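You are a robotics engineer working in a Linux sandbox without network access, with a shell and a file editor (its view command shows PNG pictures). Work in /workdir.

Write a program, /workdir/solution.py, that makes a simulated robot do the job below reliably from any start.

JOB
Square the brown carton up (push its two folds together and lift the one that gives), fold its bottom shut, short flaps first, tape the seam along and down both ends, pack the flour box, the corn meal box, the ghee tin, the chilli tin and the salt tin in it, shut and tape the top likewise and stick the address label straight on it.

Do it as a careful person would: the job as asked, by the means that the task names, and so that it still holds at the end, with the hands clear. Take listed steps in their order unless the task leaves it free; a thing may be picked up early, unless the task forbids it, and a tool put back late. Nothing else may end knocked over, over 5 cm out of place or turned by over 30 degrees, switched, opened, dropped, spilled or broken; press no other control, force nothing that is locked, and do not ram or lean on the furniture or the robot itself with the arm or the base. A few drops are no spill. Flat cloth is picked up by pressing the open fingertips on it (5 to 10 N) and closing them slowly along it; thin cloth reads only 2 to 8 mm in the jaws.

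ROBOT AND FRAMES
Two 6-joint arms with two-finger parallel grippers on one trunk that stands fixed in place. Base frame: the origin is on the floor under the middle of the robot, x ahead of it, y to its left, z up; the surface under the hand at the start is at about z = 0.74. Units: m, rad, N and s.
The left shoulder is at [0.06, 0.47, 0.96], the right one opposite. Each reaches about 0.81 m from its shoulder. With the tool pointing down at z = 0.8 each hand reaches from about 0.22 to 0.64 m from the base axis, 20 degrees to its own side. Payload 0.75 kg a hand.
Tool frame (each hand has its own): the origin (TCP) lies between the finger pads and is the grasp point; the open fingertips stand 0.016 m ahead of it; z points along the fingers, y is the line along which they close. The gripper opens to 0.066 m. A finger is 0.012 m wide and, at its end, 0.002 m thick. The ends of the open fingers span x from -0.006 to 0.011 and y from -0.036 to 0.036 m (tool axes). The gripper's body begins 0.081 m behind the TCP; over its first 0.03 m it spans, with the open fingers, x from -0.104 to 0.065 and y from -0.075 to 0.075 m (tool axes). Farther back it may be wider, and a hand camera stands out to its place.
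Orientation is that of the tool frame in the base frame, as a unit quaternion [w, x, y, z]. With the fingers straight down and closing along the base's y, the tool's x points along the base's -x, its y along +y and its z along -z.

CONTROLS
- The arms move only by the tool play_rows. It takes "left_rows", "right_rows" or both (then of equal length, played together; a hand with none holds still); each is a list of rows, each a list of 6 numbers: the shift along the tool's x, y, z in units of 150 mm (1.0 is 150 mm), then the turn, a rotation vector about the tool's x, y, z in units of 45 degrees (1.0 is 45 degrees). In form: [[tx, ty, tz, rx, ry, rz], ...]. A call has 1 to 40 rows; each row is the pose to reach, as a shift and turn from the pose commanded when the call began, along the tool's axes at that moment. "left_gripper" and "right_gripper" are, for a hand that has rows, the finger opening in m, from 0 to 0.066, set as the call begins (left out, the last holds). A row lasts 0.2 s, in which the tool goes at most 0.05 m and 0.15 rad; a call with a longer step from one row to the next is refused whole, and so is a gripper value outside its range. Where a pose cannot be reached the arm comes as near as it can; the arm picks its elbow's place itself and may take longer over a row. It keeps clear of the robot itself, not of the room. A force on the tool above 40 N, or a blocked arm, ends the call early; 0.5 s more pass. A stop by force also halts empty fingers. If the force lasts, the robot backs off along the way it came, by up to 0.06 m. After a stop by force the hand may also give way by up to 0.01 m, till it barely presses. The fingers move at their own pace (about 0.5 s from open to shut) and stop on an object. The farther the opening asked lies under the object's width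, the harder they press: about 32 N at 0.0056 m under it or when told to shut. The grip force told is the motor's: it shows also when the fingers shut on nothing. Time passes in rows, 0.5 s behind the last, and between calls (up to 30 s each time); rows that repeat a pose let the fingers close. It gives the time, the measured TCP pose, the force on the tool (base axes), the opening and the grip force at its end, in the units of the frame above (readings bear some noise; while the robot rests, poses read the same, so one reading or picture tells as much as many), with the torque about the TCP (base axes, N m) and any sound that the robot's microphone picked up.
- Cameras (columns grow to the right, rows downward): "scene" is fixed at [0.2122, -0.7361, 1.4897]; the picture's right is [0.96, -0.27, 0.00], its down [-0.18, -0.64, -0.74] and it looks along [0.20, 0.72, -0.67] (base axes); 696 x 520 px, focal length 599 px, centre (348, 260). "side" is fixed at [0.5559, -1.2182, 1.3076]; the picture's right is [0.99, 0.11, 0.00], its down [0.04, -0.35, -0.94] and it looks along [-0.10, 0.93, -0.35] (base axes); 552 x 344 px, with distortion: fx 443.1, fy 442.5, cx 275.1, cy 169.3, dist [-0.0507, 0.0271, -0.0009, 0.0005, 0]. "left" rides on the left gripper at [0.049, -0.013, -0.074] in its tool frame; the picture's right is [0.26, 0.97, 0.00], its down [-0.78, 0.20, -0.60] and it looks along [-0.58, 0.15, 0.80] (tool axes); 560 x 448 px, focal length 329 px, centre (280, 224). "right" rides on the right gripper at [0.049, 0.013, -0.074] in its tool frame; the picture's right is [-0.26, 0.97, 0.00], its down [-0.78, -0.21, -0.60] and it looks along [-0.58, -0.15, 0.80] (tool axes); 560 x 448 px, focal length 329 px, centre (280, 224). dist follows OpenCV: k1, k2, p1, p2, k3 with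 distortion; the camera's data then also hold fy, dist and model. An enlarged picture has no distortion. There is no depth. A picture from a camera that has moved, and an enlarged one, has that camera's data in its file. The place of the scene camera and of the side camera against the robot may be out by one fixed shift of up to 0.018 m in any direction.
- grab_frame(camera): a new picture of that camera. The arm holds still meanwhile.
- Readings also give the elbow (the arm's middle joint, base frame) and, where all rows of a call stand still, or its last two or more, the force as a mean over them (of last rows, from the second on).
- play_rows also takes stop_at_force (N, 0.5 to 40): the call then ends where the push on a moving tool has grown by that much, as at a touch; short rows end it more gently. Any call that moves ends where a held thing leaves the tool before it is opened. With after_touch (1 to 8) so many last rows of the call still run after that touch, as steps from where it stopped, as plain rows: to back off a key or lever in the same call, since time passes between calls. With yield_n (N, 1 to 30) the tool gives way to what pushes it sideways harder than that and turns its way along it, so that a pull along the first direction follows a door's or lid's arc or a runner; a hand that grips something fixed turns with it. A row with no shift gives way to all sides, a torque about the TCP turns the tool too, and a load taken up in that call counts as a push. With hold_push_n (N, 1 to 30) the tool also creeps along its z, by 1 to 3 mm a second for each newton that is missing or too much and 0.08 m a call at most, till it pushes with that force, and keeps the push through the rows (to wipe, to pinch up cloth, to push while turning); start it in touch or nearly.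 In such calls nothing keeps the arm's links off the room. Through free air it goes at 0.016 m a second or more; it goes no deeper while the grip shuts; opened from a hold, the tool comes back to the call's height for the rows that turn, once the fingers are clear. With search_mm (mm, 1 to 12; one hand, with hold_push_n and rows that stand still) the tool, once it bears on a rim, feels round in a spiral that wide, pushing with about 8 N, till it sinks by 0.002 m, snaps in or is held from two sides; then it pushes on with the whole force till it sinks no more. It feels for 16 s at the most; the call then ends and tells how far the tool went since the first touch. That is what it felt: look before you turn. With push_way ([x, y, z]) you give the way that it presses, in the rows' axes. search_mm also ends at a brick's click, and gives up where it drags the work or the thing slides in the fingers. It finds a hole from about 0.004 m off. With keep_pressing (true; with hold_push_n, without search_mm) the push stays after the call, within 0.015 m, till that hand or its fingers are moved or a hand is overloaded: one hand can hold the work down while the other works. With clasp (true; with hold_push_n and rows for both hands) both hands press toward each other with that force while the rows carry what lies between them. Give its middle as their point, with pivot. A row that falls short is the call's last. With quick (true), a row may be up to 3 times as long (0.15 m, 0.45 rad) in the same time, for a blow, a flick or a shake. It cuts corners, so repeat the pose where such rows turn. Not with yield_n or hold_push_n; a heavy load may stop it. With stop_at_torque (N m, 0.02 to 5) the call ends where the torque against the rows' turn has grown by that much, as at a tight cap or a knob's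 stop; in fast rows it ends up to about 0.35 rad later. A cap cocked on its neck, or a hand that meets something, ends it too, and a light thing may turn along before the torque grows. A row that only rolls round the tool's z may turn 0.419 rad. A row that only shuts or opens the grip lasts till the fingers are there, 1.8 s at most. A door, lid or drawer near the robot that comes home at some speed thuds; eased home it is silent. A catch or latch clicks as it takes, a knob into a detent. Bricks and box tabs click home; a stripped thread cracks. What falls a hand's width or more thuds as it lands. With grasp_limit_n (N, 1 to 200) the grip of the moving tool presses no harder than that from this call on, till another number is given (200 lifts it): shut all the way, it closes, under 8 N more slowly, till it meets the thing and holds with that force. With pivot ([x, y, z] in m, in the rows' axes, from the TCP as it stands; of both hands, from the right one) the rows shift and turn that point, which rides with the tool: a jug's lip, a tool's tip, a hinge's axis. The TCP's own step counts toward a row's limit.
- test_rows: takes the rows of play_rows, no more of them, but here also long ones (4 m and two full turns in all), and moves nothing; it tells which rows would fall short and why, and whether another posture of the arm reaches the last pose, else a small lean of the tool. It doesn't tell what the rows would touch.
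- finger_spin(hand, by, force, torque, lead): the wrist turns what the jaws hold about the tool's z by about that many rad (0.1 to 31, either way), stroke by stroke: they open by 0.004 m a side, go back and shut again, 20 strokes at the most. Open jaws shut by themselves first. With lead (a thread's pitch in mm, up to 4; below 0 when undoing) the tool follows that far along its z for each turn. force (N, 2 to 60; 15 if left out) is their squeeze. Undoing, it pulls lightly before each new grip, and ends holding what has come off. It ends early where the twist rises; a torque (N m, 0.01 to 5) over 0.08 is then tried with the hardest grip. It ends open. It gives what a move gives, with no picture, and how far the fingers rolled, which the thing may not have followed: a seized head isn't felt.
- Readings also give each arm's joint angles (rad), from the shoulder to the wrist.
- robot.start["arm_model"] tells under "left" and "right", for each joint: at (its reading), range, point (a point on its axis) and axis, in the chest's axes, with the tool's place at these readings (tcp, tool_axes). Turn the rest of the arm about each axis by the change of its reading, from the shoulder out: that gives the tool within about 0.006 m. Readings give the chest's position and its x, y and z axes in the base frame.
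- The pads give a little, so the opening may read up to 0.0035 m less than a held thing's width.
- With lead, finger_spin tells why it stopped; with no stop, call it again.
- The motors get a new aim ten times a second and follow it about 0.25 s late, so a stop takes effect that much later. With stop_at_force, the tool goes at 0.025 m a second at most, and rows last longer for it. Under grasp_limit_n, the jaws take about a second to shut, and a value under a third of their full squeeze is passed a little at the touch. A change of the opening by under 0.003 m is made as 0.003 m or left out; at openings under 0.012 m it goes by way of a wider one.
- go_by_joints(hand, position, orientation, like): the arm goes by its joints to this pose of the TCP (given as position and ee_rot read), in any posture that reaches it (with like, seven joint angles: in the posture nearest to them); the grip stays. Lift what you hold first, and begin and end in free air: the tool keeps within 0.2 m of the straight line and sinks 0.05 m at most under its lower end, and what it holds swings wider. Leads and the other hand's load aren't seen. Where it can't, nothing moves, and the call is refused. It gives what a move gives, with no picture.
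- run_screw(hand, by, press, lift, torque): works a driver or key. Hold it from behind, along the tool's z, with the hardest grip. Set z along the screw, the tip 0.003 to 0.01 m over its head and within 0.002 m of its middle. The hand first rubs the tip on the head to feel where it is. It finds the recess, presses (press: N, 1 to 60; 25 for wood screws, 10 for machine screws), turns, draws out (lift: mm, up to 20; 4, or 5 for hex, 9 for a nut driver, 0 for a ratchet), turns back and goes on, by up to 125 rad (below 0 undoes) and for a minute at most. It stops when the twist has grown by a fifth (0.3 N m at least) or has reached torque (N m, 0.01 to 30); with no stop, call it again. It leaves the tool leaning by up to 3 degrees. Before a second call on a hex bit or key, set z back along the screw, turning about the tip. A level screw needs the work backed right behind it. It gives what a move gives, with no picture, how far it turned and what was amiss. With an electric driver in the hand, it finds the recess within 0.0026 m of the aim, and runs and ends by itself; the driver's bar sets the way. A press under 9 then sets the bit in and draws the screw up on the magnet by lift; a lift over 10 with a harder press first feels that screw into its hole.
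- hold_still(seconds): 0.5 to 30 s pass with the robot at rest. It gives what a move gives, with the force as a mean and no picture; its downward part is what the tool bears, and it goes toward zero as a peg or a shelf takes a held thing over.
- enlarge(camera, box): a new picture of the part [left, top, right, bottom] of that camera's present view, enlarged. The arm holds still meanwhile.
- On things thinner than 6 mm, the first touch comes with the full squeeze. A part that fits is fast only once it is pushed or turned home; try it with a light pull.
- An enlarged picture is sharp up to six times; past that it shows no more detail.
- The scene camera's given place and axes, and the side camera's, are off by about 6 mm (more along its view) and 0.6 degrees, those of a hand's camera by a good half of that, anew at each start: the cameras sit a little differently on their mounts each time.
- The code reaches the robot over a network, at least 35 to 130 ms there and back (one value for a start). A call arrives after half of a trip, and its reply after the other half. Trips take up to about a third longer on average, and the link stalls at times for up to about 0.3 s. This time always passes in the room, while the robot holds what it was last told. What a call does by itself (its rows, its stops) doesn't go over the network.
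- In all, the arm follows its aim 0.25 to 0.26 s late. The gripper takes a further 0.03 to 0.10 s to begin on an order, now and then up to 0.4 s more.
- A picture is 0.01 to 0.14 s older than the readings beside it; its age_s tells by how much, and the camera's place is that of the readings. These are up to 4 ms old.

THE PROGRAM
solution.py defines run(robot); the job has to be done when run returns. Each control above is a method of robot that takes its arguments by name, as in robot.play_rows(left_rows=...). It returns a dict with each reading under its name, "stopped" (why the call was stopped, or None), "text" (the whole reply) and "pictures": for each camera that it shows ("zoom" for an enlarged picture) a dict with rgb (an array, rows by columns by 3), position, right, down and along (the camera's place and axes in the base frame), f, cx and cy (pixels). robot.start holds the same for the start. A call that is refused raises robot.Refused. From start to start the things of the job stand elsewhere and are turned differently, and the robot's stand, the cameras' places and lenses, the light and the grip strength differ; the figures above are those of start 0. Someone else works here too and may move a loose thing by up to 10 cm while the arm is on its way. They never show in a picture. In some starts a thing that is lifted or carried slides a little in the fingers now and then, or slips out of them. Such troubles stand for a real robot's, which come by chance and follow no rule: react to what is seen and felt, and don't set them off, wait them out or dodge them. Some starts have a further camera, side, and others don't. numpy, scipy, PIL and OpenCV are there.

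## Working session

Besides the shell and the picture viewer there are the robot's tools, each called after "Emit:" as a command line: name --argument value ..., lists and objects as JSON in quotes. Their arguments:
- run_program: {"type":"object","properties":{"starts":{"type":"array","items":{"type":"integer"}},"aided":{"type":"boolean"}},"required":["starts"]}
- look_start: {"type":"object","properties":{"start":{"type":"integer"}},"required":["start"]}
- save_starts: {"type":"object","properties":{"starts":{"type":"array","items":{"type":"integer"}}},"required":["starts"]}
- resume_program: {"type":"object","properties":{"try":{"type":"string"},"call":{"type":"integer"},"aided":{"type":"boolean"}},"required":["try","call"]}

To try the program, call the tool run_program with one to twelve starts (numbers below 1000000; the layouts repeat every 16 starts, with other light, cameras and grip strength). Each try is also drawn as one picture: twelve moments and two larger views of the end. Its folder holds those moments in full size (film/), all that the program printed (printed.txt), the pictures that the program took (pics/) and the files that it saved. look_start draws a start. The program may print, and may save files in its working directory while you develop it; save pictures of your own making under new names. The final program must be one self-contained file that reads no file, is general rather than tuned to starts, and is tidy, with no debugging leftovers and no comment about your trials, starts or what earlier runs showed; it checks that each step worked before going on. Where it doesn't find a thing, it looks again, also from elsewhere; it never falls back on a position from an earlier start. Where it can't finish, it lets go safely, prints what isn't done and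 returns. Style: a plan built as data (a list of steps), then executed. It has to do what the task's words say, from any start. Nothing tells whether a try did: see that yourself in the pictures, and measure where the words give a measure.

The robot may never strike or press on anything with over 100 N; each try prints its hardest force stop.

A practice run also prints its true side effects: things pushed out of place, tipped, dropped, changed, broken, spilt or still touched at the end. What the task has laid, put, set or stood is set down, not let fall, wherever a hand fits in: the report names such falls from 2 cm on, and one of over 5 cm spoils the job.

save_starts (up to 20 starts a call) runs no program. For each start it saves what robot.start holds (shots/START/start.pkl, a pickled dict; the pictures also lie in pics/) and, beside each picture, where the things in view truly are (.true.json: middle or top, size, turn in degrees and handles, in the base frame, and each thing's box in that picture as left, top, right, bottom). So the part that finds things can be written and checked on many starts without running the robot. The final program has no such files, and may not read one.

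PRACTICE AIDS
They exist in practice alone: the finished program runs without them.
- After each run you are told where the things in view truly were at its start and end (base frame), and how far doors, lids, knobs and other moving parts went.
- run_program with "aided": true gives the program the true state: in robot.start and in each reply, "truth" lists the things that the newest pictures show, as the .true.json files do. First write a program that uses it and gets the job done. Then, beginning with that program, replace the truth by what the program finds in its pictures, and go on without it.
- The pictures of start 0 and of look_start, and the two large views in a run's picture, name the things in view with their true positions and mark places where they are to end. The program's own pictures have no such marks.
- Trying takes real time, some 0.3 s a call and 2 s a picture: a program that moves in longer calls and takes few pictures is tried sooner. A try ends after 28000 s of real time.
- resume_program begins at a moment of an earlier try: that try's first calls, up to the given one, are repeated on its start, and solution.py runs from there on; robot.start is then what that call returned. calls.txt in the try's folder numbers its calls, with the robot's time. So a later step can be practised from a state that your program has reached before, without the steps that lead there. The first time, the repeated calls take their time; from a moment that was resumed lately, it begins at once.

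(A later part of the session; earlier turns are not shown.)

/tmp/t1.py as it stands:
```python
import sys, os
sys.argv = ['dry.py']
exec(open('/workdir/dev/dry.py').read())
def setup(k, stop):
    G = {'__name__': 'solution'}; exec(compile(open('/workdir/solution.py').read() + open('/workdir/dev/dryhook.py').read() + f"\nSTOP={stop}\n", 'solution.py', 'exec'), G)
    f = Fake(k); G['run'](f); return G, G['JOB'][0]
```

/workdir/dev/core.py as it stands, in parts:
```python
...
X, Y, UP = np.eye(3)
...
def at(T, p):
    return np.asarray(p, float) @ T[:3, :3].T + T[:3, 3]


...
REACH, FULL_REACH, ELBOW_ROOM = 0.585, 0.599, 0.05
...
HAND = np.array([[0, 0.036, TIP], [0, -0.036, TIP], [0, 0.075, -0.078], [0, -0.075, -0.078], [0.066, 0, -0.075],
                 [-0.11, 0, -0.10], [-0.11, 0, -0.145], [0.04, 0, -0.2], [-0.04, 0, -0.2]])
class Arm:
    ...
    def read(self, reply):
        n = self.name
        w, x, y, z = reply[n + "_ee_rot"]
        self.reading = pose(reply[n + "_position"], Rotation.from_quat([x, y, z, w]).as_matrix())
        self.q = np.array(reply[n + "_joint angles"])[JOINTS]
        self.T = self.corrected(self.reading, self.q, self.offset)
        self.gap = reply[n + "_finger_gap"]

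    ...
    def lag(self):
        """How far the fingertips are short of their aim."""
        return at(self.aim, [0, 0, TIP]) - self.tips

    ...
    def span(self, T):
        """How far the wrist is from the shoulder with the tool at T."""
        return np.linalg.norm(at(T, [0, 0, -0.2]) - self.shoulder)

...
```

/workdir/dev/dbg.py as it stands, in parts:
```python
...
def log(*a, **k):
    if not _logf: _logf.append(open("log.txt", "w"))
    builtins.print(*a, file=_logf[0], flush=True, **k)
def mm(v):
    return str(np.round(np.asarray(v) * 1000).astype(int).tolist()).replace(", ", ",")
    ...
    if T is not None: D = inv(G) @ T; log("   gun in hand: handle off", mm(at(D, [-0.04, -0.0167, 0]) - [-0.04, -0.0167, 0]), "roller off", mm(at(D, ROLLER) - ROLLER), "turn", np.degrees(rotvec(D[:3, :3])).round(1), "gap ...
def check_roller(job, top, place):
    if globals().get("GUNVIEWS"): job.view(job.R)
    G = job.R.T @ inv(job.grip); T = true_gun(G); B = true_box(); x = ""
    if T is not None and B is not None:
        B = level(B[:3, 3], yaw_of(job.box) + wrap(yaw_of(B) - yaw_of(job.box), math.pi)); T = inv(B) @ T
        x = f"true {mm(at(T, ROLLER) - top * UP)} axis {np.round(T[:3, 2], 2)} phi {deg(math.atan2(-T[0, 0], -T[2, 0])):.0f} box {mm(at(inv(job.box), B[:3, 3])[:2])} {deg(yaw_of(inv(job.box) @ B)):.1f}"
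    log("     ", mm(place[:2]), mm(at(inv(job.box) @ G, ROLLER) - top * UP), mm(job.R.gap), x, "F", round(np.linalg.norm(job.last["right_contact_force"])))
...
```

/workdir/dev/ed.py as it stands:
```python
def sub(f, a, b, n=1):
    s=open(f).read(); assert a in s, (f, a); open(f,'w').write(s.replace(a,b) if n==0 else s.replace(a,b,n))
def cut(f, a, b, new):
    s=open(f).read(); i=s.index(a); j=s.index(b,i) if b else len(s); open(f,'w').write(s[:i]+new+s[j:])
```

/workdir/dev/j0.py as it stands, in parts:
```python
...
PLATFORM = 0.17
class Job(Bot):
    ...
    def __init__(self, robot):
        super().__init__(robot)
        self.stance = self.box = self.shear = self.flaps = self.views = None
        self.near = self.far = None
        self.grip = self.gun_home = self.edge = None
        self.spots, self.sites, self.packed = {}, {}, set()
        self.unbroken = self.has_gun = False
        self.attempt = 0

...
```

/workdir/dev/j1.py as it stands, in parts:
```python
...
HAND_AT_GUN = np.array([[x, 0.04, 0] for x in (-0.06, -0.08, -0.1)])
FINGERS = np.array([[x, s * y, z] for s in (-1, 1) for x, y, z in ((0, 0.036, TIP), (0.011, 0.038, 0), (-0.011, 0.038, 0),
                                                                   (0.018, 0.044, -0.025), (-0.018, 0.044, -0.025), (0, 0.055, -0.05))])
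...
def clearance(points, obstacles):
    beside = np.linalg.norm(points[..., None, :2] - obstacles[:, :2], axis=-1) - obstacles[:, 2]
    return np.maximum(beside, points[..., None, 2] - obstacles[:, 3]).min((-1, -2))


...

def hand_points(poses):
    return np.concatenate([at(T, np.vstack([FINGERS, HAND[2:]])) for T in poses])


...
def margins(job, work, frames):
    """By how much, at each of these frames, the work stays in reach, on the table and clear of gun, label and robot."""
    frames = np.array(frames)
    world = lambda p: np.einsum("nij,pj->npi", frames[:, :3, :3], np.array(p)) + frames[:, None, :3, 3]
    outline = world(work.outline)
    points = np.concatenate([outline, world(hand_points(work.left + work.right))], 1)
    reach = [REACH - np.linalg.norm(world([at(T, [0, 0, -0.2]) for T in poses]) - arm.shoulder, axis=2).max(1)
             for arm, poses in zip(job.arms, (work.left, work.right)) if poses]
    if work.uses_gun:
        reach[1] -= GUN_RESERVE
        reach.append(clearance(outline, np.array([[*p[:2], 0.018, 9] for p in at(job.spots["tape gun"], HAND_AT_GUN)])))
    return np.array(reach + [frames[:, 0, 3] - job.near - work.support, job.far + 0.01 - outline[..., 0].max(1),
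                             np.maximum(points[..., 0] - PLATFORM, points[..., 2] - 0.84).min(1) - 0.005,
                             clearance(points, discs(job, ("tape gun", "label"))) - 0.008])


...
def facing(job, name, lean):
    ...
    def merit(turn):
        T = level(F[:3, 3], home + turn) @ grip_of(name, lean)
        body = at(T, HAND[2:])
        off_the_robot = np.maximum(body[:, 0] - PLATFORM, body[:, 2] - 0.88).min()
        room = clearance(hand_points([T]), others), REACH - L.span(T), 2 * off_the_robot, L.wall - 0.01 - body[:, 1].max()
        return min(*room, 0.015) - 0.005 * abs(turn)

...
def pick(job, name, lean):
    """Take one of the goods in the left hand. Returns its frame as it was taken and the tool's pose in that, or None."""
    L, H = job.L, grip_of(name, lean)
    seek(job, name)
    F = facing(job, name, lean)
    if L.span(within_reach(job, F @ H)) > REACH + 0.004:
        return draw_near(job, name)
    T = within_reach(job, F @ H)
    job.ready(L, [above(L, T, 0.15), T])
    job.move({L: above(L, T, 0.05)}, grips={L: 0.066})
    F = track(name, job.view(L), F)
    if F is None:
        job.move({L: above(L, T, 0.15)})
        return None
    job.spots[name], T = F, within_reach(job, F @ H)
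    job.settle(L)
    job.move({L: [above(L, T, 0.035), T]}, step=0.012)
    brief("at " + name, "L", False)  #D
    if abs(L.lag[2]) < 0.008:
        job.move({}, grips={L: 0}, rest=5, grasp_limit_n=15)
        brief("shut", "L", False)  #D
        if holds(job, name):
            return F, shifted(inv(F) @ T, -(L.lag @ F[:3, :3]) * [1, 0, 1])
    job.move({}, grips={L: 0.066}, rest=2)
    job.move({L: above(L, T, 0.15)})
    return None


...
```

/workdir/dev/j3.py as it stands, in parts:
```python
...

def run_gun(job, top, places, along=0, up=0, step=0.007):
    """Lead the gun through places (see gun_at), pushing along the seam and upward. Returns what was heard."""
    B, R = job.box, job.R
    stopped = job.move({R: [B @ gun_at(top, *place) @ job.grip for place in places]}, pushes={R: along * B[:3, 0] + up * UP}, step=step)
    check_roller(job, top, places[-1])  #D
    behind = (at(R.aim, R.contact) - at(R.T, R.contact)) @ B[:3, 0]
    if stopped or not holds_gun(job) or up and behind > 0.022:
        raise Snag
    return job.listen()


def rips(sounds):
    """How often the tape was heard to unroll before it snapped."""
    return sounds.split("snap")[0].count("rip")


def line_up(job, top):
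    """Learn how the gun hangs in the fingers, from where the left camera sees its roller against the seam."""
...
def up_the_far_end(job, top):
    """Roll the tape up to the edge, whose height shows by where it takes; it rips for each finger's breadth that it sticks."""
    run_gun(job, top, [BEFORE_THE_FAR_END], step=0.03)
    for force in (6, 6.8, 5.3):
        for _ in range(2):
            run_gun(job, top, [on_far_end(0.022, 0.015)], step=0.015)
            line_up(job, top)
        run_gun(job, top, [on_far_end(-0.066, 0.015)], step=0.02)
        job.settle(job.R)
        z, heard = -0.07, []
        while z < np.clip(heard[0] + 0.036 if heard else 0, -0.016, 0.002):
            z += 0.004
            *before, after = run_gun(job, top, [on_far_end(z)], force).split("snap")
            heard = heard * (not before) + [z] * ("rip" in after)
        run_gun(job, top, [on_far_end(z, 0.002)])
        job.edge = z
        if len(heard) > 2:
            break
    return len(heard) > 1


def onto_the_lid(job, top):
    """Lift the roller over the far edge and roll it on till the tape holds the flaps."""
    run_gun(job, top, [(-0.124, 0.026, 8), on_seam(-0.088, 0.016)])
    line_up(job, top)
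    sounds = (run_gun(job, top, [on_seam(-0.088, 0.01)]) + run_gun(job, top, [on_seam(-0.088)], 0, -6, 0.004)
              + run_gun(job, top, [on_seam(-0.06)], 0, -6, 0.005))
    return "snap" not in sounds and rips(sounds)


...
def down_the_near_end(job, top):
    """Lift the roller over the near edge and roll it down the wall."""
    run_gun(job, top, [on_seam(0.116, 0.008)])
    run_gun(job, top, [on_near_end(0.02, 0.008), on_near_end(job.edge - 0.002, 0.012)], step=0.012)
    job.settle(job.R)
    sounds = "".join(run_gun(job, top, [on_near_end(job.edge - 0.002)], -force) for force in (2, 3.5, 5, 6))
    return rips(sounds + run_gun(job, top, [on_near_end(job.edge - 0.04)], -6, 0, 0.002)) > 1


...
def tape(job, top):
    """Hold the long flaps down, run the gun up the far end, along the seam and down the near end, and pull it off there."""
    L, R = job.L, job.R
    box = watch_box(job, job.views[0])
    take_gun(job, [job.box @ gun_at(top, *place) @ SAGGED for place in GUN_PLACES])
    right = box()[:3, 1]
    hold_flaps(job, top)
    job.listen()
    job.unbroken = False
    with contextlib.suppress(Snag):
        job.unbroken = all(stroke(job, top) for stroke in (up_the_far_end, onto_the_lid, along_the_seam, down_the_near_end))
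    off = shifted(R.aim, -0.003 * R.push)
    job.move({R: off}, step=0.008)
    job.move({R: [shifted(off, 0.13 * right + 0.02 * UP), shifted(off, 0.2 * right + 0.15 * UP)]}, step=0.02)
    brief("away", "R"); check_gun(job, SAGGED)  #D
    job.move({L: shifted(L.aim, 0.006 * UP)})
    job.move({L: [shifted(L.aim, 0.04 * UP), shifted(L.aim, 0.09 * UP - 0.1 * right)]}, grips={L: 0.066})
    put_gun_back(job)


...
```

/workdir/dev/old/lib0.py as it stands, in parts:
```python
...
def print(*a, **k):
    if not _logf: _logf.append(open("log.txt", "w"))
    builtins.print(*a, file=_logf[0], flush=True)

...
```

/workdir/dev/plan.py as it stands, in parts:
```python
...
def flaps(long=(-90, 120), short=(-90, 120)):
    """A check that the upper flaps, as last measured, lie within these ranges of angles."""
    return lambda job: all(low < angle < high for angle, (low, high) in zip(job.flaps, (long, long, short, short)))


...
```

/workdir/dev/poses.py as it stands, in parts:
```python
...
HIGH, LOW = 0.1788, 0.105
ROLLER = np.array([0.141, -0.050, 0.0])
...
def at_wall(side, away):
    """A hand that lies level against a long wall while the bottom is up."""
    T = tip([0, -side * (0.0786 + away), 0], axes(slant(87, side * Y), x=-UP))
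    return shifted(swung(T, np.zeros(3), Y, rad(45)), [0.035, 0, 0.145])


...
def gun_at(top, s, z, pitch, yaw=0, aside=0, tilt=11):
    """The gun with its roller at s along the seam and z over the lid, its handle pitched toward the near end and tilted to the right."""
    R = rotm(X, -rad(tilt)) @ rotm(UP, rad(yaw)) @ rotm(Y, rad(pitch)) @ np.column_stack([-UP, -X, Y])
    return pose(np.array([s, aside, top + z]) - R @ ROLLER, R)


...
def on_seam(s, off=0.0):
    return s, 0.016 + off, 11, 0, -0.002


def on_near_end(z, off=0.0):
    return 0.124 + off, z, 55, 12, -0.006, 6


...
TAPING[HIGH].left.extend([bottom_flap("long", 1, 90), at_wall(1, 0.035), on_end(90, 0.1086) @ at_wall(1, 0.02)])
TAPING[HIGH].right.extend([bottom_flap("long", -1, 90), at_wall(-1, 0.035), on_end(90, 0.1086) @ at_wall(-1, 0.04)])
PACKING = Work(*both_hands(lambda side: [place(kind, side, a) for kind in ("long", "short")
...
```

```bash
cd /workdir/dev; cat > /tmp/e.py <<'E'
exec(open('ed.py').read())
sub('j1.py', '''def hand_points(poses):''', '''def off_platform(points, height):
    """How far these points keep from the robot's platform, if it counts as so high."""
    return np.maximum(points[..., 0] - PLATFORM - 0.005, points[..., 2] - height).min(-1)


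def hand_points(poses):''')
sub('j1.py', '''                             np.maximum(points[..., 0] - PLATFORM, points[..., 2] - 0.84).min(1) - 0.005,''',
 '''                             off_platform(points, 0.845), off_platform(world(np.concatenate([at(T, RAIL) for T in work.left + work.right])), 0.88),''')
sub('j1.py', '''FINGERS = np''', '''RAIL = np.array([[x, y, -0.081] for x in (-0.032, 0.032) for y in (-0.075, 0.075)])
FINGERS = np''')
sub('j1.py', '''        body = at(T, HAND[2:])
        off_the_robot = np.maximum(body[:, 0] - PLATFORM, body[:, 2] - 0.88).min()
        room = clearance(hand_points([T]), others), REACH - L.span(T), 2 * off_the_robot, L.wall - 0.01 - body[:, 1].max()
        return min(*room, 0.015) - 0.005 * abs(turn)''', '''        room = clearance(hand_points([T]), others), REACH - L.span(T), L.wall - 0.01 - at(T, HAND)[:, 1].max()
        return min(*room, 2 * off_platform(at(T, RAIL), 0.88), 0.015) - 0.005 * abs(turn)''')
sub('j1.py', 'if abs(L.lag[2]) < 0.008:', 'if abs(L.T[2, 3] - T[2, 3]) < 0.008:')
sub('poses.py', 'at_wall(-1, 0.035), on_end', 'at_wall(-1, 0.045), on_end')
sub('poses.py', '55, 12, -0.006, 6', '55, 12, -0.002, 6')
sub('j0.py', 'self.gun_home = self.edge = None', 'self.gun_home = self.lid = None')
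# the gun follows the height of the lid as it is felt
s = open('j3.py').read()
s = s.replace('run_gun(job, top, ', 'run_gun(job, ').replace('gun_at(top, *place) @ job.grip', 'gun_at(job.lid, *place) @ job.grip').replace('check_roller(job, top,', 'check_roller(job, job.lid,')
s = s.replace('        job.edge = z\n', '').replace('job.edge - 0.002', '-0.009').replace('job.edge - 0.04', '-0.047')
open('j3.py', 'w').write(s)
cut('j3.py', 'def onto_the_lid', '    return "snap" not in sounds and rips(sounds)\n', '''def roll_to(job, s):
    """Roll the gun along the lid, whose height shows by where the roller comes to rest. Returns what was heard."""
    R, sounds = job.R, run_gun(job, [on_seam(s)], 0, -6, 0.005)
    if s < 0.08:
        job.lid += np.clip(at(R.T, R.contact)[2] - at(R.aim, R.contact)[2] + 0.001, -0.008, 0.008)
    return sounds


def onto_the_lid(job, top):
    """Lift the roller over the far edge and roll it on till the tape holds the flaps."""
    run_gun(job, [(-0.124, 0.026, 8), on_seam(-0.088, 0.016)])
    line_up(job, top)
    sounds = run_gun(job, [on_seam(-0.088, 0.01)]) + "".join(roll_to(job, s) for s in (-0.088, -0.085, -0.06))
''')
sub('j3.py', 'stretches = (run_gun(job, [on_seam(s)], 0, -6, 0.005) for s in', 'stretches = (roll_to(job, s) for s in')
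sub('j3.py', '    job.unbroken = False\n', '    job.lid, job.unbroken = top, False\n')
sub('dbg.py', 'x = f"true {mm(at(T, ROLLER) - top * UP)}', 'x = f"true {mm(at(T, ROLLER) - (LOW if job.upright else HIGH) * UP)}')
E
python3 /tmp/e.py; grep -n "def run_gun" -A10 j3.py; ./b; ./dr | cut -c1-200; grep -h site /tmp/dry*/log.txt | head; sed -n 1,39p dry.py | cut -c1-200
```

```text
103:def run_gun(job, places, along=0, up=0, step=0.007):
104-    """Lead the gun through places (see gun_at), pushing along the seam and upward. Returns what was heard."""
105-    B, R = job.box, job.R
106-    stopped = job.move({R: [B @ gun_at(job.lid, *place) @ job.grip for place in places]}, pushes={R: along * B[:3, 0] + up * UP}, step=step)
107-    check_roller(job, job.lid, places[-1])  #D
108-    behind = (at(R.aim, R.contact) - at(R.T, R.contact)) @ B[:3, 0]
109-    if stopped or not holds_gun(job) or up and behind > 0.022:
110-        raise Snag
111-    return job.listen()
112-
113-
start 0: 538 calls, 1205 s 4 == 16 park (call 536, 1197 s, 
start 1: 503 calls, 1134 s 0 == 16 park (call 501, 1126 s, 
start 2: 520 calls, 1169 s 2 == 16 park (call 518, 1161 s, 
start 3: 506 calls, 1143 s 0 == 16 park (call 504, 1135 s, 
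start 4: 522 calls, 1180 s 2 == 16 park (call 520, 1172 s, 
start 5: 524 calls, 1178 s 2 == 16 park (call 522, 1171 s, 
start 6: 538 calls, 1227 s 4 == 16 park (call 536, 1220 s, 
start 7: 522 calls, 1180 s 2 == 16 park (call 520, 1172 s, 
start 8: 507 calls, 1148 s 0 == 16 park (call 505, 1140 s,     WALL? elbow pack/transfer/pick 12 [442,633,772]    WALL? elbow pack/transfer 9 [442,633,782]
start 9: 522 calls, 1185 s 2 == 16 park (call 520, 1177 s, 
start 10: 540 calls, 1207 s 4 == 16 park (call 538, 1199 s, 
start 11: 506 calls, 1145 s 0 == 16 park (call 504, 1138 s, 
start 12: 535 calls, 1212 s 4 == 16 park (call 533, 1204 s, 
start 13: 537 calls, 1222 s 4 == 16 park (call 535, 1214 s, 
start 14: 523 calls, 1189 s 2 == 16 park (call 521, 1181 s, 
start 15: 524 calls, 1181 s 2 == 16 park (call 522, 1173 s, 
   site [395,60] -97 [164,48,140,37,69,75,22]
   site [385,10] 155 [38,15,146,160,17,35,14,28]
   site [390,10] 90 [27,65,130,108,130,183,42]
   site [375,30] 140 [9,47,130,18,10,9,53]
   site [375,30] 150 [91,9,153,150,35,51,8,102]
   site [370,0] 150 [14,150,80,35,17,72]
   site [418,60] -90 [167,26,60,95,113,134,12]
   site [388,10] 155 [35,13,107,60,74,38,17,40]
   site [393,10] 90 [25,63,30,165,133,186,42]
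   site [398,60] 135 [19,24,50,61,39,16,35]
"""dry.py START... : runs /workdir/solution.py on a stand-in robot that only follows its aims"""
import collections, sys, pickle, glob, json, os, numpy as np
from scipy.spatial.transform import Rotation
class Fake:
    class Refused(Exception): pass
    def __init__(s, k):
        s.start = pickle.load(open(f'/workdir/shots/{k}/start.pkl', 'rb')); T = {}
        for f in glob.glob(f'/workdir/shots/{k}/pics/*.true.json'):
            for t in json.load(open(f))['things']: T[t['name']] = t
        s.start['truth'] = list(T.values()); s.r = dict(s.start); s.n = s.pics = s.rows = 0; s.dry = True; s.k = k
    def reply(s, **more):
        s.n += 1; r = dict(s.r); r.update(stopped=None, text='', heard=None, pictures={}); r['clock'] = s.r['clock'] + 0.7
        for a in s.bot.arms:
            q, miss = a.ik(a.aim, a.q_aim)
            step = len([l for l in open('log.txt') if l.startswith('==')]) + 1 if miss > 1e-3 else 0
            if miss > 1e-3 and step not in s.__dict__.setdefault('told', set()): s.told.add(step); print(step, 'DRY: unreachable', a.name, round(miss, 3), np.round(a.aim[:3, 3], 3), np.round(q, 2))
            T = a.fk(q)[0]; x, y, z, w = Rotation.from_matrix(T[:3, :3]).as_quat()
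            r[a.name + '_position'] = T[:3, 3].tolist(); r[a.name + '_ee_rot'] = [w, x, y, z]; r[a.name + '_joint angles'] = list(q[:2]) + [0] + list(q[2:])
        r.update(more); s.r = r; return r
    def play_rows(s, **k):
        more = {}
        for n in ('left', 'right'):
            if n + '_rows' in k:
                R = np.array([[0] * 6] + k[n + '_rows']); assert 1 < len(R) <= 41
                assert np.linalg.norm(np.diff(R[:, :3], axis=0), axis=1).max() * 0.15 <= 0.05
                Q = Rotation.from_rotvec(R[:, 3:] * np.pi / 4); assert (Q[:-1].inv() * Q[1:]).magnitude().max() <= 0.15
                rows = len(R) - 1
            if n + '_gripper' in k: assert 0 <= k[n + '_gripper'] <= 0.066, k[n + '_gripper']; more[n + '_finger_gap'] = max(k[n + '_gripper'], 0.002)
        s.rows += rows; s.r['clock'] += 0.2 * rows
        return s.reply(**more)
    def go_by_joints(s, **k): s.r['clock'] += 1; return s.reply()
    def hold_still(s, seconds): return s.reply()
    def test_rows(s, **k): return s.reply()
    def grab_frame(s, camera): s.pics += 1; return dict(pictures={camera: s.start['pictures'][camera]}, truth=s.start['truth'], stopped=None, text='')
    def enlarge(s, camera, box): s.pics += 1; return dict(pictures={'zoom': s.start['pictures'][camera]}, truth=s.start['truth'], stopped=None, text='')
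os.makedirs('/tmp/dry', exist_ok=True); os.chdir('/tmp/dry')
for k in sys.argv[1:]:
    G = {'__name__': 'solution'}; exec(compile(open('/workdir/solution.py').read() + open('/workdir/dev/dryhook.py').read(), 'solution.py', 'exec'), G)
    f = Fake(int(k)); G['run'](f); L = open('log.txt').read(); print(f'start {k}: {f.n} calls, {f.r["clock"]:.0f} s', len([l for l in L.splitlines() if 'aside' in l]), [l for l in L.splitlines() if l.
```

```bash
cd /workdir/dev; cat > /tmp/q3.py <<'E'
exec(open('/tmp/t1.py').read())
for k in map(int, os.environ['K'].split()):
    G, job = setup(k, 2)
    out = []
    for name, work in (("squaring", G['SQUARING']), ("shutting", G['SHUTTING']), ("bottom", G['TAPING'][G['HIGH']]), ("packing", G['PACKING']), ("top", G['TAPING'][G['LOW']]), ("label", G['LABELLING'])):
        F = job.sites[name]; m = G['margins'](job, work, [F])[:, 0]
        out.append(f"{name[:3]}({F[0,3]*1000:.0f},{F[1,3]*1000:.0f},{np.degrees(G['yaw_of'](F)):.0f}) {m.min()*1000:.0f}@{m.argmin()}")
    print(k, ' '.join(out))
E
K="0 1 2 3 4 5 6 7" python3 /tmp/q3.py > /tmp/o1 & sleep 0.1; sed 's#/tmp/dry#/tmp/dry2#' /tmp/t1.py > /dev/null; wait; K="8 9 10 11 12 13 14 15" python3 /tmp/q3.py >> /tmp/o1; cat /tmp/o1
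```

```text
0 squ(465,30,-90) 15@1 shu(400,-0,90) 14@0 bot(395,-0,155) 12@1 pac(395,50,135) 13@5 top(395,50,155) 8@6 lab(390,40,165) 15@0
1 squ(375,10,-91) 12@6 shu(391,10,90) 27@0 bot(386,10,155) 14@1 pac(396,50,135) 12@0 top(396,50,155) 8@6 lab(391,40,165) 15@0
2 squ(350,130,-97) 12@6 shu(345,50,90) 12@6 bot(340,30,165) -2@6 pac(360,60,135) 1@3 top(350,60,155) 8@6 lab(365,50,170) 12@4
3 squ(355,110,-83) 15@1 shu(390,10,90) 26@6 bot(385,10,155) 14@6 pac(395,50,135) 11@3 top(395,50,155) 8@6 lab(390,40,165) 15@0
4 squ(415,80,-90) 12@1 shu(400,-0,90) 13@6 bot(395,-0,155) 12@1 pac(395,50,135) 13@5 top(395,50,155) 8@6 lab(390,40,165) 15@0
5 squ(455,40,-90) 12@6 shu(400,-0,90) 14@0 bot(395,-0,155) 12@1 pac(395,50,135) 13@5 top(395,50,155) 8@6 lab(390,40,165) 15@0
6 squ(385,100,-97) 16@6 shu(390,10,90) 26@6 bot(385,10,155) 14@6 pac(395,50,135) 13@5 top(395,50,155) 8@6 lab(390,40,165) 15@0
7 squ(395,60,-97) 22@6 shu(390,10,90) 27@0 bot(385,10,155) 14@6 pac(375,30,140) 9@5 top(375,30,150) 8@6 lab(370,-0,150) 14@0
8 squ(395,90,-90) 17@1 shu(350,-10,90) 22@6 bot(355,-10,165) 10@1 pac(375,30,140) 9@5 top(375,30,150) 8@6 lab(370,-0,150) 14@0
9 squ(415,40,-90) 18@6 shu(400,-0,90) 14@0 bot(395,-0,155) 12@1 pac(395,50,135) 13@5 top(395,50,155) 8@6 lab(390,40,165) 15@0
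10 squ(365,40,-97) 29@6 shu(330,-20,90) 42@6 bot(335,-20,170) 10@6 pac(365,20,135) 3@3 top(365,20,150) 8@6 lab(370,-0,150) 14@0
11 squ(450,60,-97) 13@1 shu(435,40,90) 10@0 bot(400,-10,155) 10@3 pac(420,70,135) 2@1 top(400,70,155) 8@6 lab(405,20,160) 15@0
12 squ(403,70,-97) 35@1 shu(388,10,90) 29@0 bot(383,10,155) 12@6 pac(403,60,135) 15@0 top(403,60,155) 8@6 lab(388,40,165) 16@0
13 squ(460,50,-97) 14@1 shu(395,-0,90) 18@0 bot(390,-0,155) 15@1 pac(400,60,135) 17@0 top(400,60,155) 8@6 lab(395,40,165) 13@0
14 squ(403,100,-90) 0@2 shu(428,40,90) 15@0 bot(383,20,155) 10@3 pac(403,60,135) 10@2 top(403,60,155) 8@6 lab(388,40,165) 16@0
15 squ(418,60,-90) 12@6 shu(393,10,90) 25@0 bot(388,10,155) 13@1 pac(398,60,135) 16@5 top(398,60,155) 8@6 lab(383,30,160) 12@0
```

```bash
cd /workdir/dev; sed -i 's/for T in work.left + work.right\])), 0.88)/for T in work.left + work.right])), 0.877)/; s/off_platform(at(T, RAIL), 0.88)/off_platform(at(T, RAIL), 0.877)/' j1.py; grep -c "0.877" j1.py; ./b; cat > /workdir/dev/sm <<'E'
#!/bin/bash
# sm RUN: what was unusual in each try of a run
cd /workdir/runs; for d in $1_*; do echo "-- $d $(grep '^== ' $d/log.txt | tail -1 | cut -c1-50)"; awk '/^== /{s=$2} /STOPPED|CHECK FAILED|EXC|REFUSED|NO LOOK|thud|NOTE|taped\? False/{print "   ", s, $0}' $d/log.txt | sed 's/  */ /g; s/out of reach, approached as far as the arm can//' | cut -c1-${2:-130} | uniq | head -12; done
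E
chmod +x sm
```

```text
2
```

Emit:
run_program --starts '[50,55,58,35,37,41,43,66,71,54,62,56]' --aided true

```text
start 50: the program ran to its end; ended at 1636 s after 801 calls; force stops 0; side effects: none; picture: runs/116_start50/film.png
truly, at the start (base frame, m): brown carton middle [0.37, 0.205, 0.742], turned -90.0 degrees; flour box middle [0.495, 0.374, 0.761], turned 74.0 degrees; brown carton inside top [0.325, 0.205, 0.818], turned -90.0 degrees; corn meal box middle [0.442, 0.542, 0.761], turned -91.0 degrees; ghee tin middle [0.342, 0.431, 0.761], turned 68.0 degrees; chilli tin middle [0.23, 0.383, 0.758], turned -97.0 degrees; salt tin middle [0.267, 0.513, 0.758], turned -13.0 degrees; address label middle [0.475, -0.31, 0.815], turned -90.0 degrees; brown carton back bottom flap middle [0.281, 0.055, 0.751], turned to 0.0 degrees (shut 90.0, open 0.0); brown carton back wall middle [0.37, 0.055, 0.751], turned to 178.0 degrees (shut 90.0, open 0.0); brown carton back top flap middle [0.459, 0.055, 0.751], turned to 0.0 degrees (shut 90.0, open 0.0); brown carton right top flap middle [0.455, 0.025, 0.744], turned to -0.0 degrees (shut 90.0, open 0.0); brown carton front bottom flap middle [0.281, 0.205, 0.742], turned to 0.0 degrees (shut 90.0, open 0.0); red tape gun middle [0.384, -0.151, 0.769], turned 10.0 degrees; brown carton left bottom flap middle [0.285, 0.235, 0.748], turned to 0.0 degrees (shut 90.0, open 0.0); brown carton left wall middle [0.37, 0.235, 0.748], turned to 2.0 degrees (shut 90.0, open 0.0)
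truly, at the end (base frame, m): brown carton middle [0.332, -0.03, 0.792], turned 165.0 degrees; flour box middle [0.3, 0.063, 0.81], turned 165.0 degrees; corn meal box middle [0.302, 0.062, 0.768], turned -13.0 degrees; ghee tin middle [0.4, -0.01, 0.768], turned 15.0 degrees; chilli tin middle [0.419, 0.06, 0.765], turned -50.0 degrees; salt tin middle [0.364, 0.042, 0.764], turned -39.0 degrees; address label middle [0.342, 0.015, 0.845], turned -105.0 degrees; label feeder middle [0.501, -0.31, 0.777], turned -90.0 degrees; brown carton back top flap middle [0.357, 0.083, 0.843], turned to 90.2 degrees (shut 90.0, open 0.0); brown carton back wall middle [0.367, 0.12, 0.792], turned to 91.9 degrees (shut 90.0, open 0.0); brown carton right top flap middle [0.284, 0.063, 0.839], turned to 89.9 degrees (shut 90.0, open 0.0); red tape gun middle [0.385, -0.146, 0.769], turned 10.0 degrees; brown carton right wall middle [0.247, 0.072, 0.792], turned to 88.1 degrees (shut 90.0, open 0.0); brown carton left top flap middle [0.416, 0.026, 0.839], turned to 89.9 degrees (shut 90.0, open 0.0); brown carton front top flap middle [0.342, 0.007, 0.843], turned to 90.3 degrees (shut 90.0, open 0.0); brown carton back bottom flap middle [0.357, 0.083, 0.742], turned to 90.0 degrees (shut 90.0, open 0.0)
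truly, parts that move: brown carton back bottom flap turns from 90 (shut) to 0 (open) degrees: 0 at the start, -2.1 to 90.4 on the way, 90 at the end; brown carton back wall turns from 90 (shut) to 0 (open) degrees: 178 at the start, 45 to 178 on the way, 91.9 at the end; brown carton back top flap turns from 90 (shut) to 0 (open) degrees: 0 at the start, -105.4 to 90.3 on the way, 90.2 at the end; brown carton right top flap turns from 90 (shut) to 0 (open) degrees: -0 at the start, -102.6 to 95.3 on the way, 89.9 at the end; brown carton front bottom flap turns from 90 (shut) to 0 (open) degrees: 0 at the start, 0 to 90.3 on the way, 90 at the end; brown carton left bottom flap turns from 90 (shut) to 0 (open) degrees: 0 at the start, 0 to 145.5 on the way, 89.7 at the end; brown carton left wall turns from 90 (shut) to 0 (open) degrees: 2 at the start, 2 to 96.8 on the way, 88.1 at the end; brown carton left top flap turns from 90 (shut) to 0 (open) degrees: 0 at the start, -103.1 to 129.9 on the way, 89.9 at the end

start 55: the program ran to its end; ended at 1330 s after 674 calls; force stops 0; side effects: none; picture: runs/116_start55/film.png
truly, at the start (base frame, m): brown carton middle [0.419, 0.132, 0.742], turned -109.0 degrees; flour box middle [0.393, 0.371, 0.761], turned 1.0 degrees; brown carton inside top [0.377, 0.146, 0.818], turned -109.0 degrees; corn meal box middle [0.541, 0.351, 0.761], turned -175.0 degrees; ghee tin middle [0.291, 0.327, 0.761], turned 85.0 degrees; chilli tin middle [0.242, 0.409, 0.758], turned -69.0 degrees; salt tin middle [0.341, 0.53, 0.758], turned 84.0 degrees; address label middle [0.422, -0.469, 0.815], turned -67.0 degrees; brown carton back bottom flap middle [0.286, 0.019, 0.751], turned to 0.0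 degrees (shut 90.0, open 0.0); brown carton back wall middle [0.37, -0.01, 0.751], turned to 178.0 degrees (shut 90.0, open 0.0); brown carton back top flap middle [0.454, -0.039, 0.751], turned to 0.0 degrees (shut 90.0, open 0.0); brown carton front bottom flap middle [0.335, 0.161, 0.742], turned to 0.0 degrees (shut 90.0, open 0.0); brown carton left bottom flap middle [0.349, 0.188, 0.748], turned to 0.0 degrees (shut 90.0, open 0.0); brown carton left wall middle [0.429, 0.16, 0.748], turned to 2.0 degrees (shut 90.0, open 0.0); brown carton front top flap middle [0.503, 0.102, 0.742], turned to 0.0 degrees (shut 90.0, open 0.0); brown carton left top flap middle [0.509, 0.132, 0.748], turned to 0.0 degrees (shut 90.0, open 0.0)
truly, at the end (base frame, m): brown carton middle [0.351, -0.045, 0.792], turned 160.0 degrees; flour box middle [0.331, 0.049, 0.768], turned 161.0 degrees; brown carton inside top [0.377, 0.027, 0.748], turned 160.0 degrees; corn meal box middle [0.327, 0.049, 0.81], turned -20.0 degrees; ghee tin middle [0.418, -0.033, 0.768], turned 47.0 degrees; chilli tin middle [0.451, 0.032, 0.765], turned -43.0 degrees; salt tin middle [0.392, 0.026, 0.764], turned 51.0 degrees; address label middle [0.361, -0.003, 0.845], turned -111.0 degrees; red tape gun middle [0.391, -0.265, 0.769], turned 5.0 degrees; label feeder middle [0.446, -0.459, 0.777], turned -67.0 degrees; brown carton back top flap middle [0.386, 0.066, 0.843], turned to 90.3 degrees (shut 90.0, open 0.0); brown carton right top flap middle [0.311, 0.053, 0.839], turned to 90.0 degrees (shut 90.0, open 0.0); brown carton back wall middle [0.399, 0.101, 0.792], turned to 92.1 degrees (shut 90.0, open 0.0); brown carton right wall middle [0.275, 0.065, 0.792], turned to 87.9 degrees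 (shut 90.0, open 0.0); brown carton front top flap middle [0.364, -0.009, 0.843], turned to 90.3 degrees (shut 90.0, open 0.0); brown carton left top flap middle [0.439, 0.004, 0.839], turned to 90.0 degrees (shut 90.0, open 0.0)
truly, parts that move: brown carton back bottom flap turns from 90 (shut) to 0 (open) degrees: 0 at the start, -2 to 90.4 on the way, 90 at the end; brown carton back wall turns from 90 (shut) to 0 (open) degrees: 178 at the start, 45 to 178 on the way, 92.1 at the end; brown carton back top flap turns from 90 (shut) to 0 (open) degrees: 0 at the start, -100.9 to 90.3 on the way, 90.3 at the end; brown carton front bottom flap turns from 90 (shut) to 0 (open) degrees: 0 at the start, 0 to 90.4 on the way, 90 at the end; brown carton left bottom flap turns from 90 (shut) to 0 (open) degrees: 0 at the start, 0 to 147.2 on the way, 89.7 at the end; brown carton left wall turns from 90 (shut) to 0 (open) degrees: 2 at the start, 2 to 98 on the way, 87.9 at the end; brown carton front top flap turns from 90 (shut) to 0 (open) degrees: 0 at the start, -105.4 to 90.3 on the way, 90.3 at the end; brown carton left top flap turns from 90 (shut) to 0 (open) degrees: 0 at the start, -105.7 to 127 on the way, 90 at the end

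start 58: the program ran to its end; ended at 1496 s after 723 calls; force stops 0; side effects: none; picture: runs/116_start58/film.png
truly, at the start (base frame, m): brown carton middle [0.387, 0.111, 0.742], turned -110.0 degrees; flour box middle [0.315, 0.455, 0.761], turned -58.0 degrees; brown carton inside top [0.345, 0.127, 0.818], turned -110.0 degrees; corn meal box middle [0.451, 0.34, 0.761], turned -175.0 degrees; ghee tin middle [0.34, 0.303, 0.761], turned -114.0 degrees; chilli tin middle [0.228, 0.221, 0.758], turned -87.0 degrees; salt tin middle [0.568, 0.326, 0.758], turned -19.0 degrees; address label middle [0.539, -0.428, 0.815], turned -80.0 degrees; brown carton back bottom flap middle [0.251, 0.002, 0.751], turned to 0.0 degrees (shut 90.0, open 0.0); brown carton back wall middle [0.334, -0.029, 0.751], turned to 178.0 degrees (shut 90.0, open 0.0); brown carton right wall middle [0.324, -0.058, 0.744], turned to 2.0 degrees (shut 90.0, open 0.0); brown carton front bottom flap middle [0.304, 0.142, 0.742], turned to 0.0 degrees (shut 90.0, open 0.0); brown carton back top flap middle [0.418, -0.06, 0.751], turned to 0.0 degrees (shut 90.0, open 0.0); brown carton left bottom flap middle [0.318, 0.169, 0.748], turned to 0.0 degrees (shut 90.0, open 0.0); brown carton left wall middle [0.397, 0.139, 0.748], turned to 2.0 degrees (shut 90.0, open 0.0); brown carton front top flap middle [0.47, 0.08, 0.742], turned to 0.0 degrees (shut 90.0, open 0.0)
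truly, at the end (base frame, m): brown carton middle [0.308, -0.063, 0.792], turned 151.0 degrees; flour box middle [0.3, 0.029, 0.768], turned -28.0 degrees; brown carton inside top [0.345, 0.004, 0.748], turned 151.0 degrees; corn meal box middle [0.299, 0.035, 0.81], turned -29.0 degrees; ghee tin middle [0.373, -0.058, 0.768], turned 166.0 degrees; salt tin middle [0.362, 0.001, 0.764], turned -33.0 degrees; address label middle [0.324, -0.014, 0.845], turned -119.0 degrees; red tape gun middle [0.47, -0.27, 0.769], turned -2.0 degrees; brown carton back top flap middle [0.359, 0.041, 0.843], turned to 90.2 degrees (shut 90.0, open 0.0); brown carton right top flap middle [0.283, 0.041, 0.839], turned to 89.9 degrees (shut 90.0, open 0.0); brown carton front top flap middle [0.326, -0.029, 0.843], turned to 90.3 degrees (shut 90.0, open 0.0); brown carton back wall middle [0.378, 0.074, 0.792], turned to 92.4 degrees (shut 90.0, open 0.0); label feeder middle [0.565, -0.423, 0.777], turned -80.0 degrees; brown carton left top flap middle [0.402, -0.029, 0.839], turned to 89.9 degrees (shut 90.0, open 0.0); brown carton right wall middle [0.249, 0.058, 0.792], turned to 87.6 degrees (shut 90.0, open 0.0); brown carton left wall middle [0.436, -0.046, 0.792], turned to 87.6 degrees (shut 90.0, open 0.0)
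truly, parts that move: brown carton back bottom flap turns from 90 (shut) to 0 (open) degrees: 0 at the start, -1.9 to 90.4 on the way, 90 at the end; brown carton back wall turns from 90 (shut) to 0 (open) degrees: 178 at the start, 45 to 178 on the way, 92.4 at the end; brown carton right wall turns from 90 (shut) to 0 (open) degrees: 2 at the start, 2 to 135 on the way, 87.6 at the end; brown carton front bottom flap turns from 90 (shut) to 0 (open) degrees: 0 at the start, 0 to 90.4 on the way, 90 at the end; brown carton back top flap turns from 90 (shut) to 0 (open) degrees: 0 at the start, -108.1 to 90.3 on the way, 90.2 at the end; brown carton left bottom flap turns from 90 (shut) to 0 (open) degrees: 0 at the start, 0 to 148.7 on the way, 89.7 at the end; brown carton left wall turns from 90 (shut) to 0 (open) degrees: 2 at the start, 2 to 97.8 on the way, 87.6 at the end; brown carton front top flap turns from 90 (shut) to 0 (open) degrees: 0 at the start, -106.3 to 90.3 on the way, 90.3 at the end

start 35: the program ran to its end; ended at 1271 s after 635 calls; force stops 0; side effects: none; picture: runs/116_start35/film.png
truly, at the start (base frame, m): brown carton middle [0.369, 0.206, 0.742], turned -80.0 degrees; flour box middle [0.594, 0.34, 0.761], turned 102.0 degrees; brown carton inside top [0.325, 0.199, 0.818], turned -80.0 degrees; corn meal box middle [0.336, 0.544, 0.761], turned 82.0 degrees; ghee tin middle [0.607, 0.475, 0.761], turned -56.0 degrees; chilli tin middle [0.525, 0.427, 0.758], turned 84.0 degrees; salt tin middle [0.285, 0.375, 0.758], turned -155.0 degrees; address label middle [0.431, -0.408, 0.815], turned -61.0 degrees; brown carton back bottom flap middle [0.307, 0.044, 0.751], turned to 0.0 degrees (shut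 90.0, open 0.0); brown carton right bottom flap middle [0.316, 0.015, 0.744], turned to -0.0 degrees (shut 90.0, open 0.0); brown carton back wall middle [0.394, 0.059, 0.751], turned to 178.0 degrees (shut 90.0, open 0.0); brown carton right wall middle [0.399, 0.029, 0.744], turned to 2.0 degrees (shut 90.0, open 0.0); brown carton front bottom flap middle [0.282, 0.192, 0.742], turned to 0.0 degrees (shut 90.0, open 0.0); brown carton left bottom flap middle [0.28, 0.222, 0.748], turned to 0.0 degrees (shut 90.0, open 0.0); brown carton back top flap middle [0.482, 0.074, 0.751], turned to 0.0 degrees (shut 90.0, open 0.0); brown carton right top flap middle [0.483, 0.043, 0.744], turned to -0.0 degrees (shut 90.0, open 0.0)
truly, at the end (base frame, m): brown carton middle [0.34, -0.036, 0.792], turned 160.0 degrees; flour box middle [0.315, 0.055, 0.81], turned 160.0 degrees; brown carton inside top [0.367, 0.036, 0.748], turned 160.0 degrees; corn meal box middle [0.319, 0.055, 0.768], turned 160.0 degrees; ghee tin middle [0.408, -0.024, 0.768], turned -114.0 degrees; chilli tin middle [0.44, 0.043, 0.765], turned 111.0 degrees; salt tin middle [0.382, 0.033, 0.764], turned -153.0 degrees; address label middle [0.351, 0.012, 0.845], turned -110.0 degrees; label feeder middle [0.454, -0.395, 0.777], turned -61.0 degrees; red tape gun middle [0.427, -0.194, 0.769], turned 1.0 degrees; brown carton back top flap middle [0.374, 0.075, 0.843], turned to 90.3 degrees (shut 90.0, open 0.0); brown carton back wall middle [0.387, 0.111, 0.792], turned to 92.6 degrees (shut 90.0, open 0.0); brown carton right top flap middle [0.3, 0.063, 0.839], turned to 90.0 degrees (shut 90.0, open 0.0); brown carton right wall middle [0.264, 0.075, 0.792], turned to 87.4 degrees (shut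 90.0, open 0.0); brown carton front top flap middle [0.354, 0.0, 0.843], turned to 90.3 degrees (shut 90.0, open 0.0); brown carton left top flap middle [0.428, 0.012, 0.839], turned to 90.0 degrees (shut 90.0, open 0.0)
truly, parts that move: brown carton back bottom flap turns from 90 (shut) to 0 (open) degrees: 0 at the start, -2.1 to 90.3 on the way, 90 at the end; brown carton right bottom flap turns from 90 (shut) to 0 (open) degrees: -0 at the start, -0 to 147.8 on the way, 89.7 at the end; brown carton back wall turns from 90 (shut) to 0 (open) degrees: 178 at the start, 45 to 178 on the way, 92.6 at the end; brown carton right wall turns from 90 (shut) to 0 (open) degrees: 2 at the start, 2 to 135 on the way, 87.4 at the end; brown carton front bottom flap turns from 90 (shut) to 0 (open) degrees: 0 at the start, 0 to 90.3 on the way, 90 at the end; brown carton left bottom flap turns from 90 (shut) to 0 (open) degrees: 0 at the start, 0 to 147 on the way, 89.7 at the end; brown carton back top flap turns from 90 (shut) to 0 (open) degrees: 0 at the start, -104 to 90.3 on the way, 90.3 at the end; brown carton right top flap turns from 90 (shut) to 0 (open) degrees: -0 at the start, -101.9 to 95.5 on the way, 90 at the end

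start 37: the program ran to its end; ended at 1382 s after 677 calls; force stops 0; side effects: none; picture: runs/116_start37/film.png
truly, at the start (base frame, m): brown carton middle [0.47, 0.105, 0.742], turned -90.0 degrees; flour box middle [0.597, 0.292, 0.761], turned 114.0 degrees; brown carton inside top [0.425, 0.105, 0.818], turned -90.0 degrees; corn meal box middle [0.585, 0.402, 0.761], turned -109.0 degrees; ghee tin middle [0.396, 0.262, 0.761], turned -10.0 degrees; chilli tin middle [0.403, 0.452, 0.758], turned -39.0 degrees; salt tin middle [0.329, 0.366, 0.758], turned 108.0 degrees; address label middle [0.575, -0.41, 0.815], turned -90.0 degrees; brown carton back bottom flap middle [0.381, -0.045, 0.751], turned to 0.0 degrees (shut 90.0, open 0.0); brown carton back wall middle [0.47, -0.045, 0.751], turned to 178.0 degrees (shut 90.0, open 0.0); brown carton front bottom flap middle [0.381, 0.105, 0.742], turned to 0.0 degrees (shut 90.0, open 0.0); brown carton left bottom flap middle [0.385, 0.135, 0.748], turned to 0.0 degrees (shut 90.0, open 0.0); brown carton left wall middle [0.47, 0.135, 0.748], turned to 2.0 degrees (shut 90.0, open 0.0); brown carton back top flap middle [0.559, -0.045, 0.751], turned to 0.0 degrees (shut 90.0, open 0.0); brown carton right top flap middle [0.555, -0.075, 0.744], turned to -0.0 degrees (shut 90.0, open 0.0); brown carton front top flap middle [0.559, 0.105, 0.742], turned to 0.0 degrees (shut 90.0, open 0.0)
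truly, at the end (base frame, m): brown carton middle [0.339, -0.04, 0.792], turned 160.0 degrees; flour box middle [0.317, 0.054, 0.768], turned 160.0 degrees; corn meal box middle [0.32, 0.053, 0.81], turned -20.0 degrees; ghee tin middle [0.4, -0.026, 0.768], turned -60.0 degrees; chilli tin middle [0.431, 0.04, 0.765], turned -16.0 degrees; salt tin middle [0.382, 0.029, 0.764], turned 109.0 degrees; address label middle [0.355, 0.003, 0.845], turned -110.0 degrees; brown carton back top flap middle [0.374, 0.07, 0.843], turned to 90.3 degrees (shut 90.0, open 0.0); brown carton back wall middle [0.388, 0.105, 0.792], turned to 92.2 degrees (shut 90.0, open 0.0); brown carton right top flap middle [0.299, 0.058, 0.839], turned to 90.0 degrees (shut 90.0, open 0.0); red tape gun middle [0.486, -0.25, 0.769], turned 10.0 degrees; brown carton right wall middle [0.263, 0.07, 0.792], turned to 87.8 degrees (shut 90.0, open 0.0); brown carton front top flap middle [0.352, -0.005, 0.843], turned to 90.3 degrees (shut 90.0, open 0.0); brown carton left top flap middle [0.427, 0.007, 0.839], turned to 90.0 degrees (shut 90.0, open 0.0); label feeder middle [0.602, -0.41, 0.777], turned -90.0 degrees; brown carton back bottom flap middle [0.374, 0.07, 0.742], turned to 90.0 degrees (shut 90.0, open 0.0)
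truly, parts that move: brown carton back bottom flap turns from 90 (shut) to 0 (open) degrees: 0 at the start, -2 to 90.4 on the way, 90 at the end; brown carton back wall turns from 90 (shut) to 0 (open) degrees: 178 at the start, 45 to 178 on the way, 92.2 at the end; brown carton front bottom flap turns from 90 (shut) to 0 (open) degrees: 0 at the start, 0 to 90.4 on the way, 90 at the end; brown carton left bottom flap turns from 90 (shut) to 0 (open) degrees: 0 at the start, 0 to 150 on the way, 89.7 at the end; brown carton left wall turns from 90 (shut) to 0 (open) degrees: 2 at the start, 2 to 98.2 on the way, 87.8 at the end; brown carton back top flap turns from 90 (shut) to 0 (open) degrees: 0 at the start, -106.2 to 90.3 on the way, 90.3 at the end; brown carton right top flap turns from 90 (shut) to 0 (open) degrees: -0 at the start, -103.5 to 95.5 on the way, 90 at the end; brown carton front top flap turns from 90 (shut) to 0 (open) degrees: 0 at the start, -105.5 to 90.3 on the way, 90.3 at the end

start 41: the program ran to its end; ended at 1437 s after 688 calls; force stops 0; side effects: none; picture: runs/116_start41/film.png
truly, at the start (base frame, m): brown carton middle [0.423, 0.102, 0.742], turned -94.0 degrees; flour box middle [0.608, 0.311, 0.761], turned -37.0 degrees; brown carton inside top [0.378, 0.105, 0.818], turned -94.0 degrees; corn meal box middle [0.54, 0.492, 0.761], turned 10.0 degrees; ghee tin middle [0.369, 0.281, 0.761], turned -147.0 degrees; chilli tin middle [0.481, 0.382, 0.758], turned -93.0 degrees; salt tin middle [0.345, 0.384, 0.758], turned -31.0 degrees; address label middle [0.62, -0.43, 0.815], turned -112.0 degrees; brown carton back bottom flap middle [0.325, -0.042, 0.751], turned to 0.0 degrees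 (shut 90.0, open 0.0); brown carton back wall middle [0.414, -0.047, 0.751], turned to 178.0 degrees (shut 90.0, open 0.0); brown carton front bottom flap middle [0.334, 0.108, 0.742], turned to 0.0 degrees (shut 90.0, open 0.0); brown carton back top flap middle [0.502, -0.053, 0.751], turned to 0.0 degrees (shut 90.0, open 0.0); brown carton left bottom flap middle [0.34, 0.138, 0.748], turned to 0.0 degrees (shut 90.0, open 0.0); brown carton left wall middle [0.425, 0.133, 0.748], turned to 2.0 degrees (shut 90.0, open 0.0); brown carton front top flap middle [0.512, 0.097, 0.742], turned to 0.0 degrees (shut 90.0, open 0.0); brown carton left top flap middle [0.51, 0.127, 0.748], turned to 0.0 degrees (shut 90.0, open 0.0)
truly, at the end (base frame, m): brown carton middle [0.341, -0.038, 0.792], turned 161.0 degrees; flour box middle [0.317, 0.055, 0.81], turned -19.0 degrees; brown carton inside top [0.366, 0.034, 0.748], turned 161.0 degrees; corn meal box middle [0.32, 0.055, 0.768], turned 162.0 degrees; ghee tin middle [0.406, -0.023, 0.768], turned 152.0 degrees; chilli tin middle [0.433, 0.044, 0.765], turned -59.0 degrees; salt tin middle [0.382, 0.033, 0.764], turned -33.0 degrees; address label middle [0.353, 0.007, 0.845], turned -110.0 degrees; brown carton back top flap middle [0.375, 0.072, 0.843], turned to 90.3 degrees (shut 90.0, open 0.0); brown carton back wall middle [0.387, 0.108, 0.792], turned to 91.9 degrees (shut 90.0, open 0.0); brown carton right top flap middle [0.3, 0.059, 0.839], turned to 90.0 degrees (shut 90.0, open 0.0); red tape gun middle [0.495, -0.235, 0.769], turned 18.0 degrees; brown carton right wall middle [0.263, 0.07, 0.792], turned to 88.1 degrees (shut 90.0, open 0.0); brown carton front top flap middle [0.354, -0.002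, 0.843], turned to 90.3 degrees (shut 90.0, open 0.0); brown carton left top flap middle [0.429, 0.011, 0.839], turned to 90.0 degrees (shut 90.0, open 0.0); brown carton back bottom flap middle [0.375, 0.072, 0.742], turned to 90.0 degrees (shut 90.0, open 0.0)
truly, parts that move: brown carton back bottom flap turns from 90 (shut) to 0 (open) degrees: 0 at the start, -2 to 90.4 on the way, 90 at the end; brown carton back wall turns from 90 (shut) to 0 (open) degrees: 178 at the start, 45 to 178 on the way, 91.9 at the end; brown carton front bottom flap turns from 90 (shut) to 0 (open) degrees: 0 at the start, 0 to 90.4 on the way, 90 at the end; brown carton back top flap turns from 90 (shut) to 0 (open) degrees: 0 at the start, -104.1 to 90.3 on the way, 90.3 at the end; brown carton left bottom flap turns from 90 (shut) to 0 (open) degrees: 0 at the start, 0 to 148.9 on the way, 89.7 at the end; brown carton left wall turns from 90 (shut) to 0 (open) degrees: 2 at the start, 2 to 98.2 on the way, 88.1 at the end; brown carton front top flap turns from 90 (shut) to 0 (open) degrees: 0 at the start, -105 to 90.3 on the way, 90.3 at the end; brown carton left top flap turns from 90 (shut) to 0 (open) degrees: 0 at the start, -104.3 to 129.2 on the way, 90 at the end

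start 43: the program ran to its end; ended at 1306 s after 644 calls; force stops 0; side effects: none; picture: runs/116_start43/film.png
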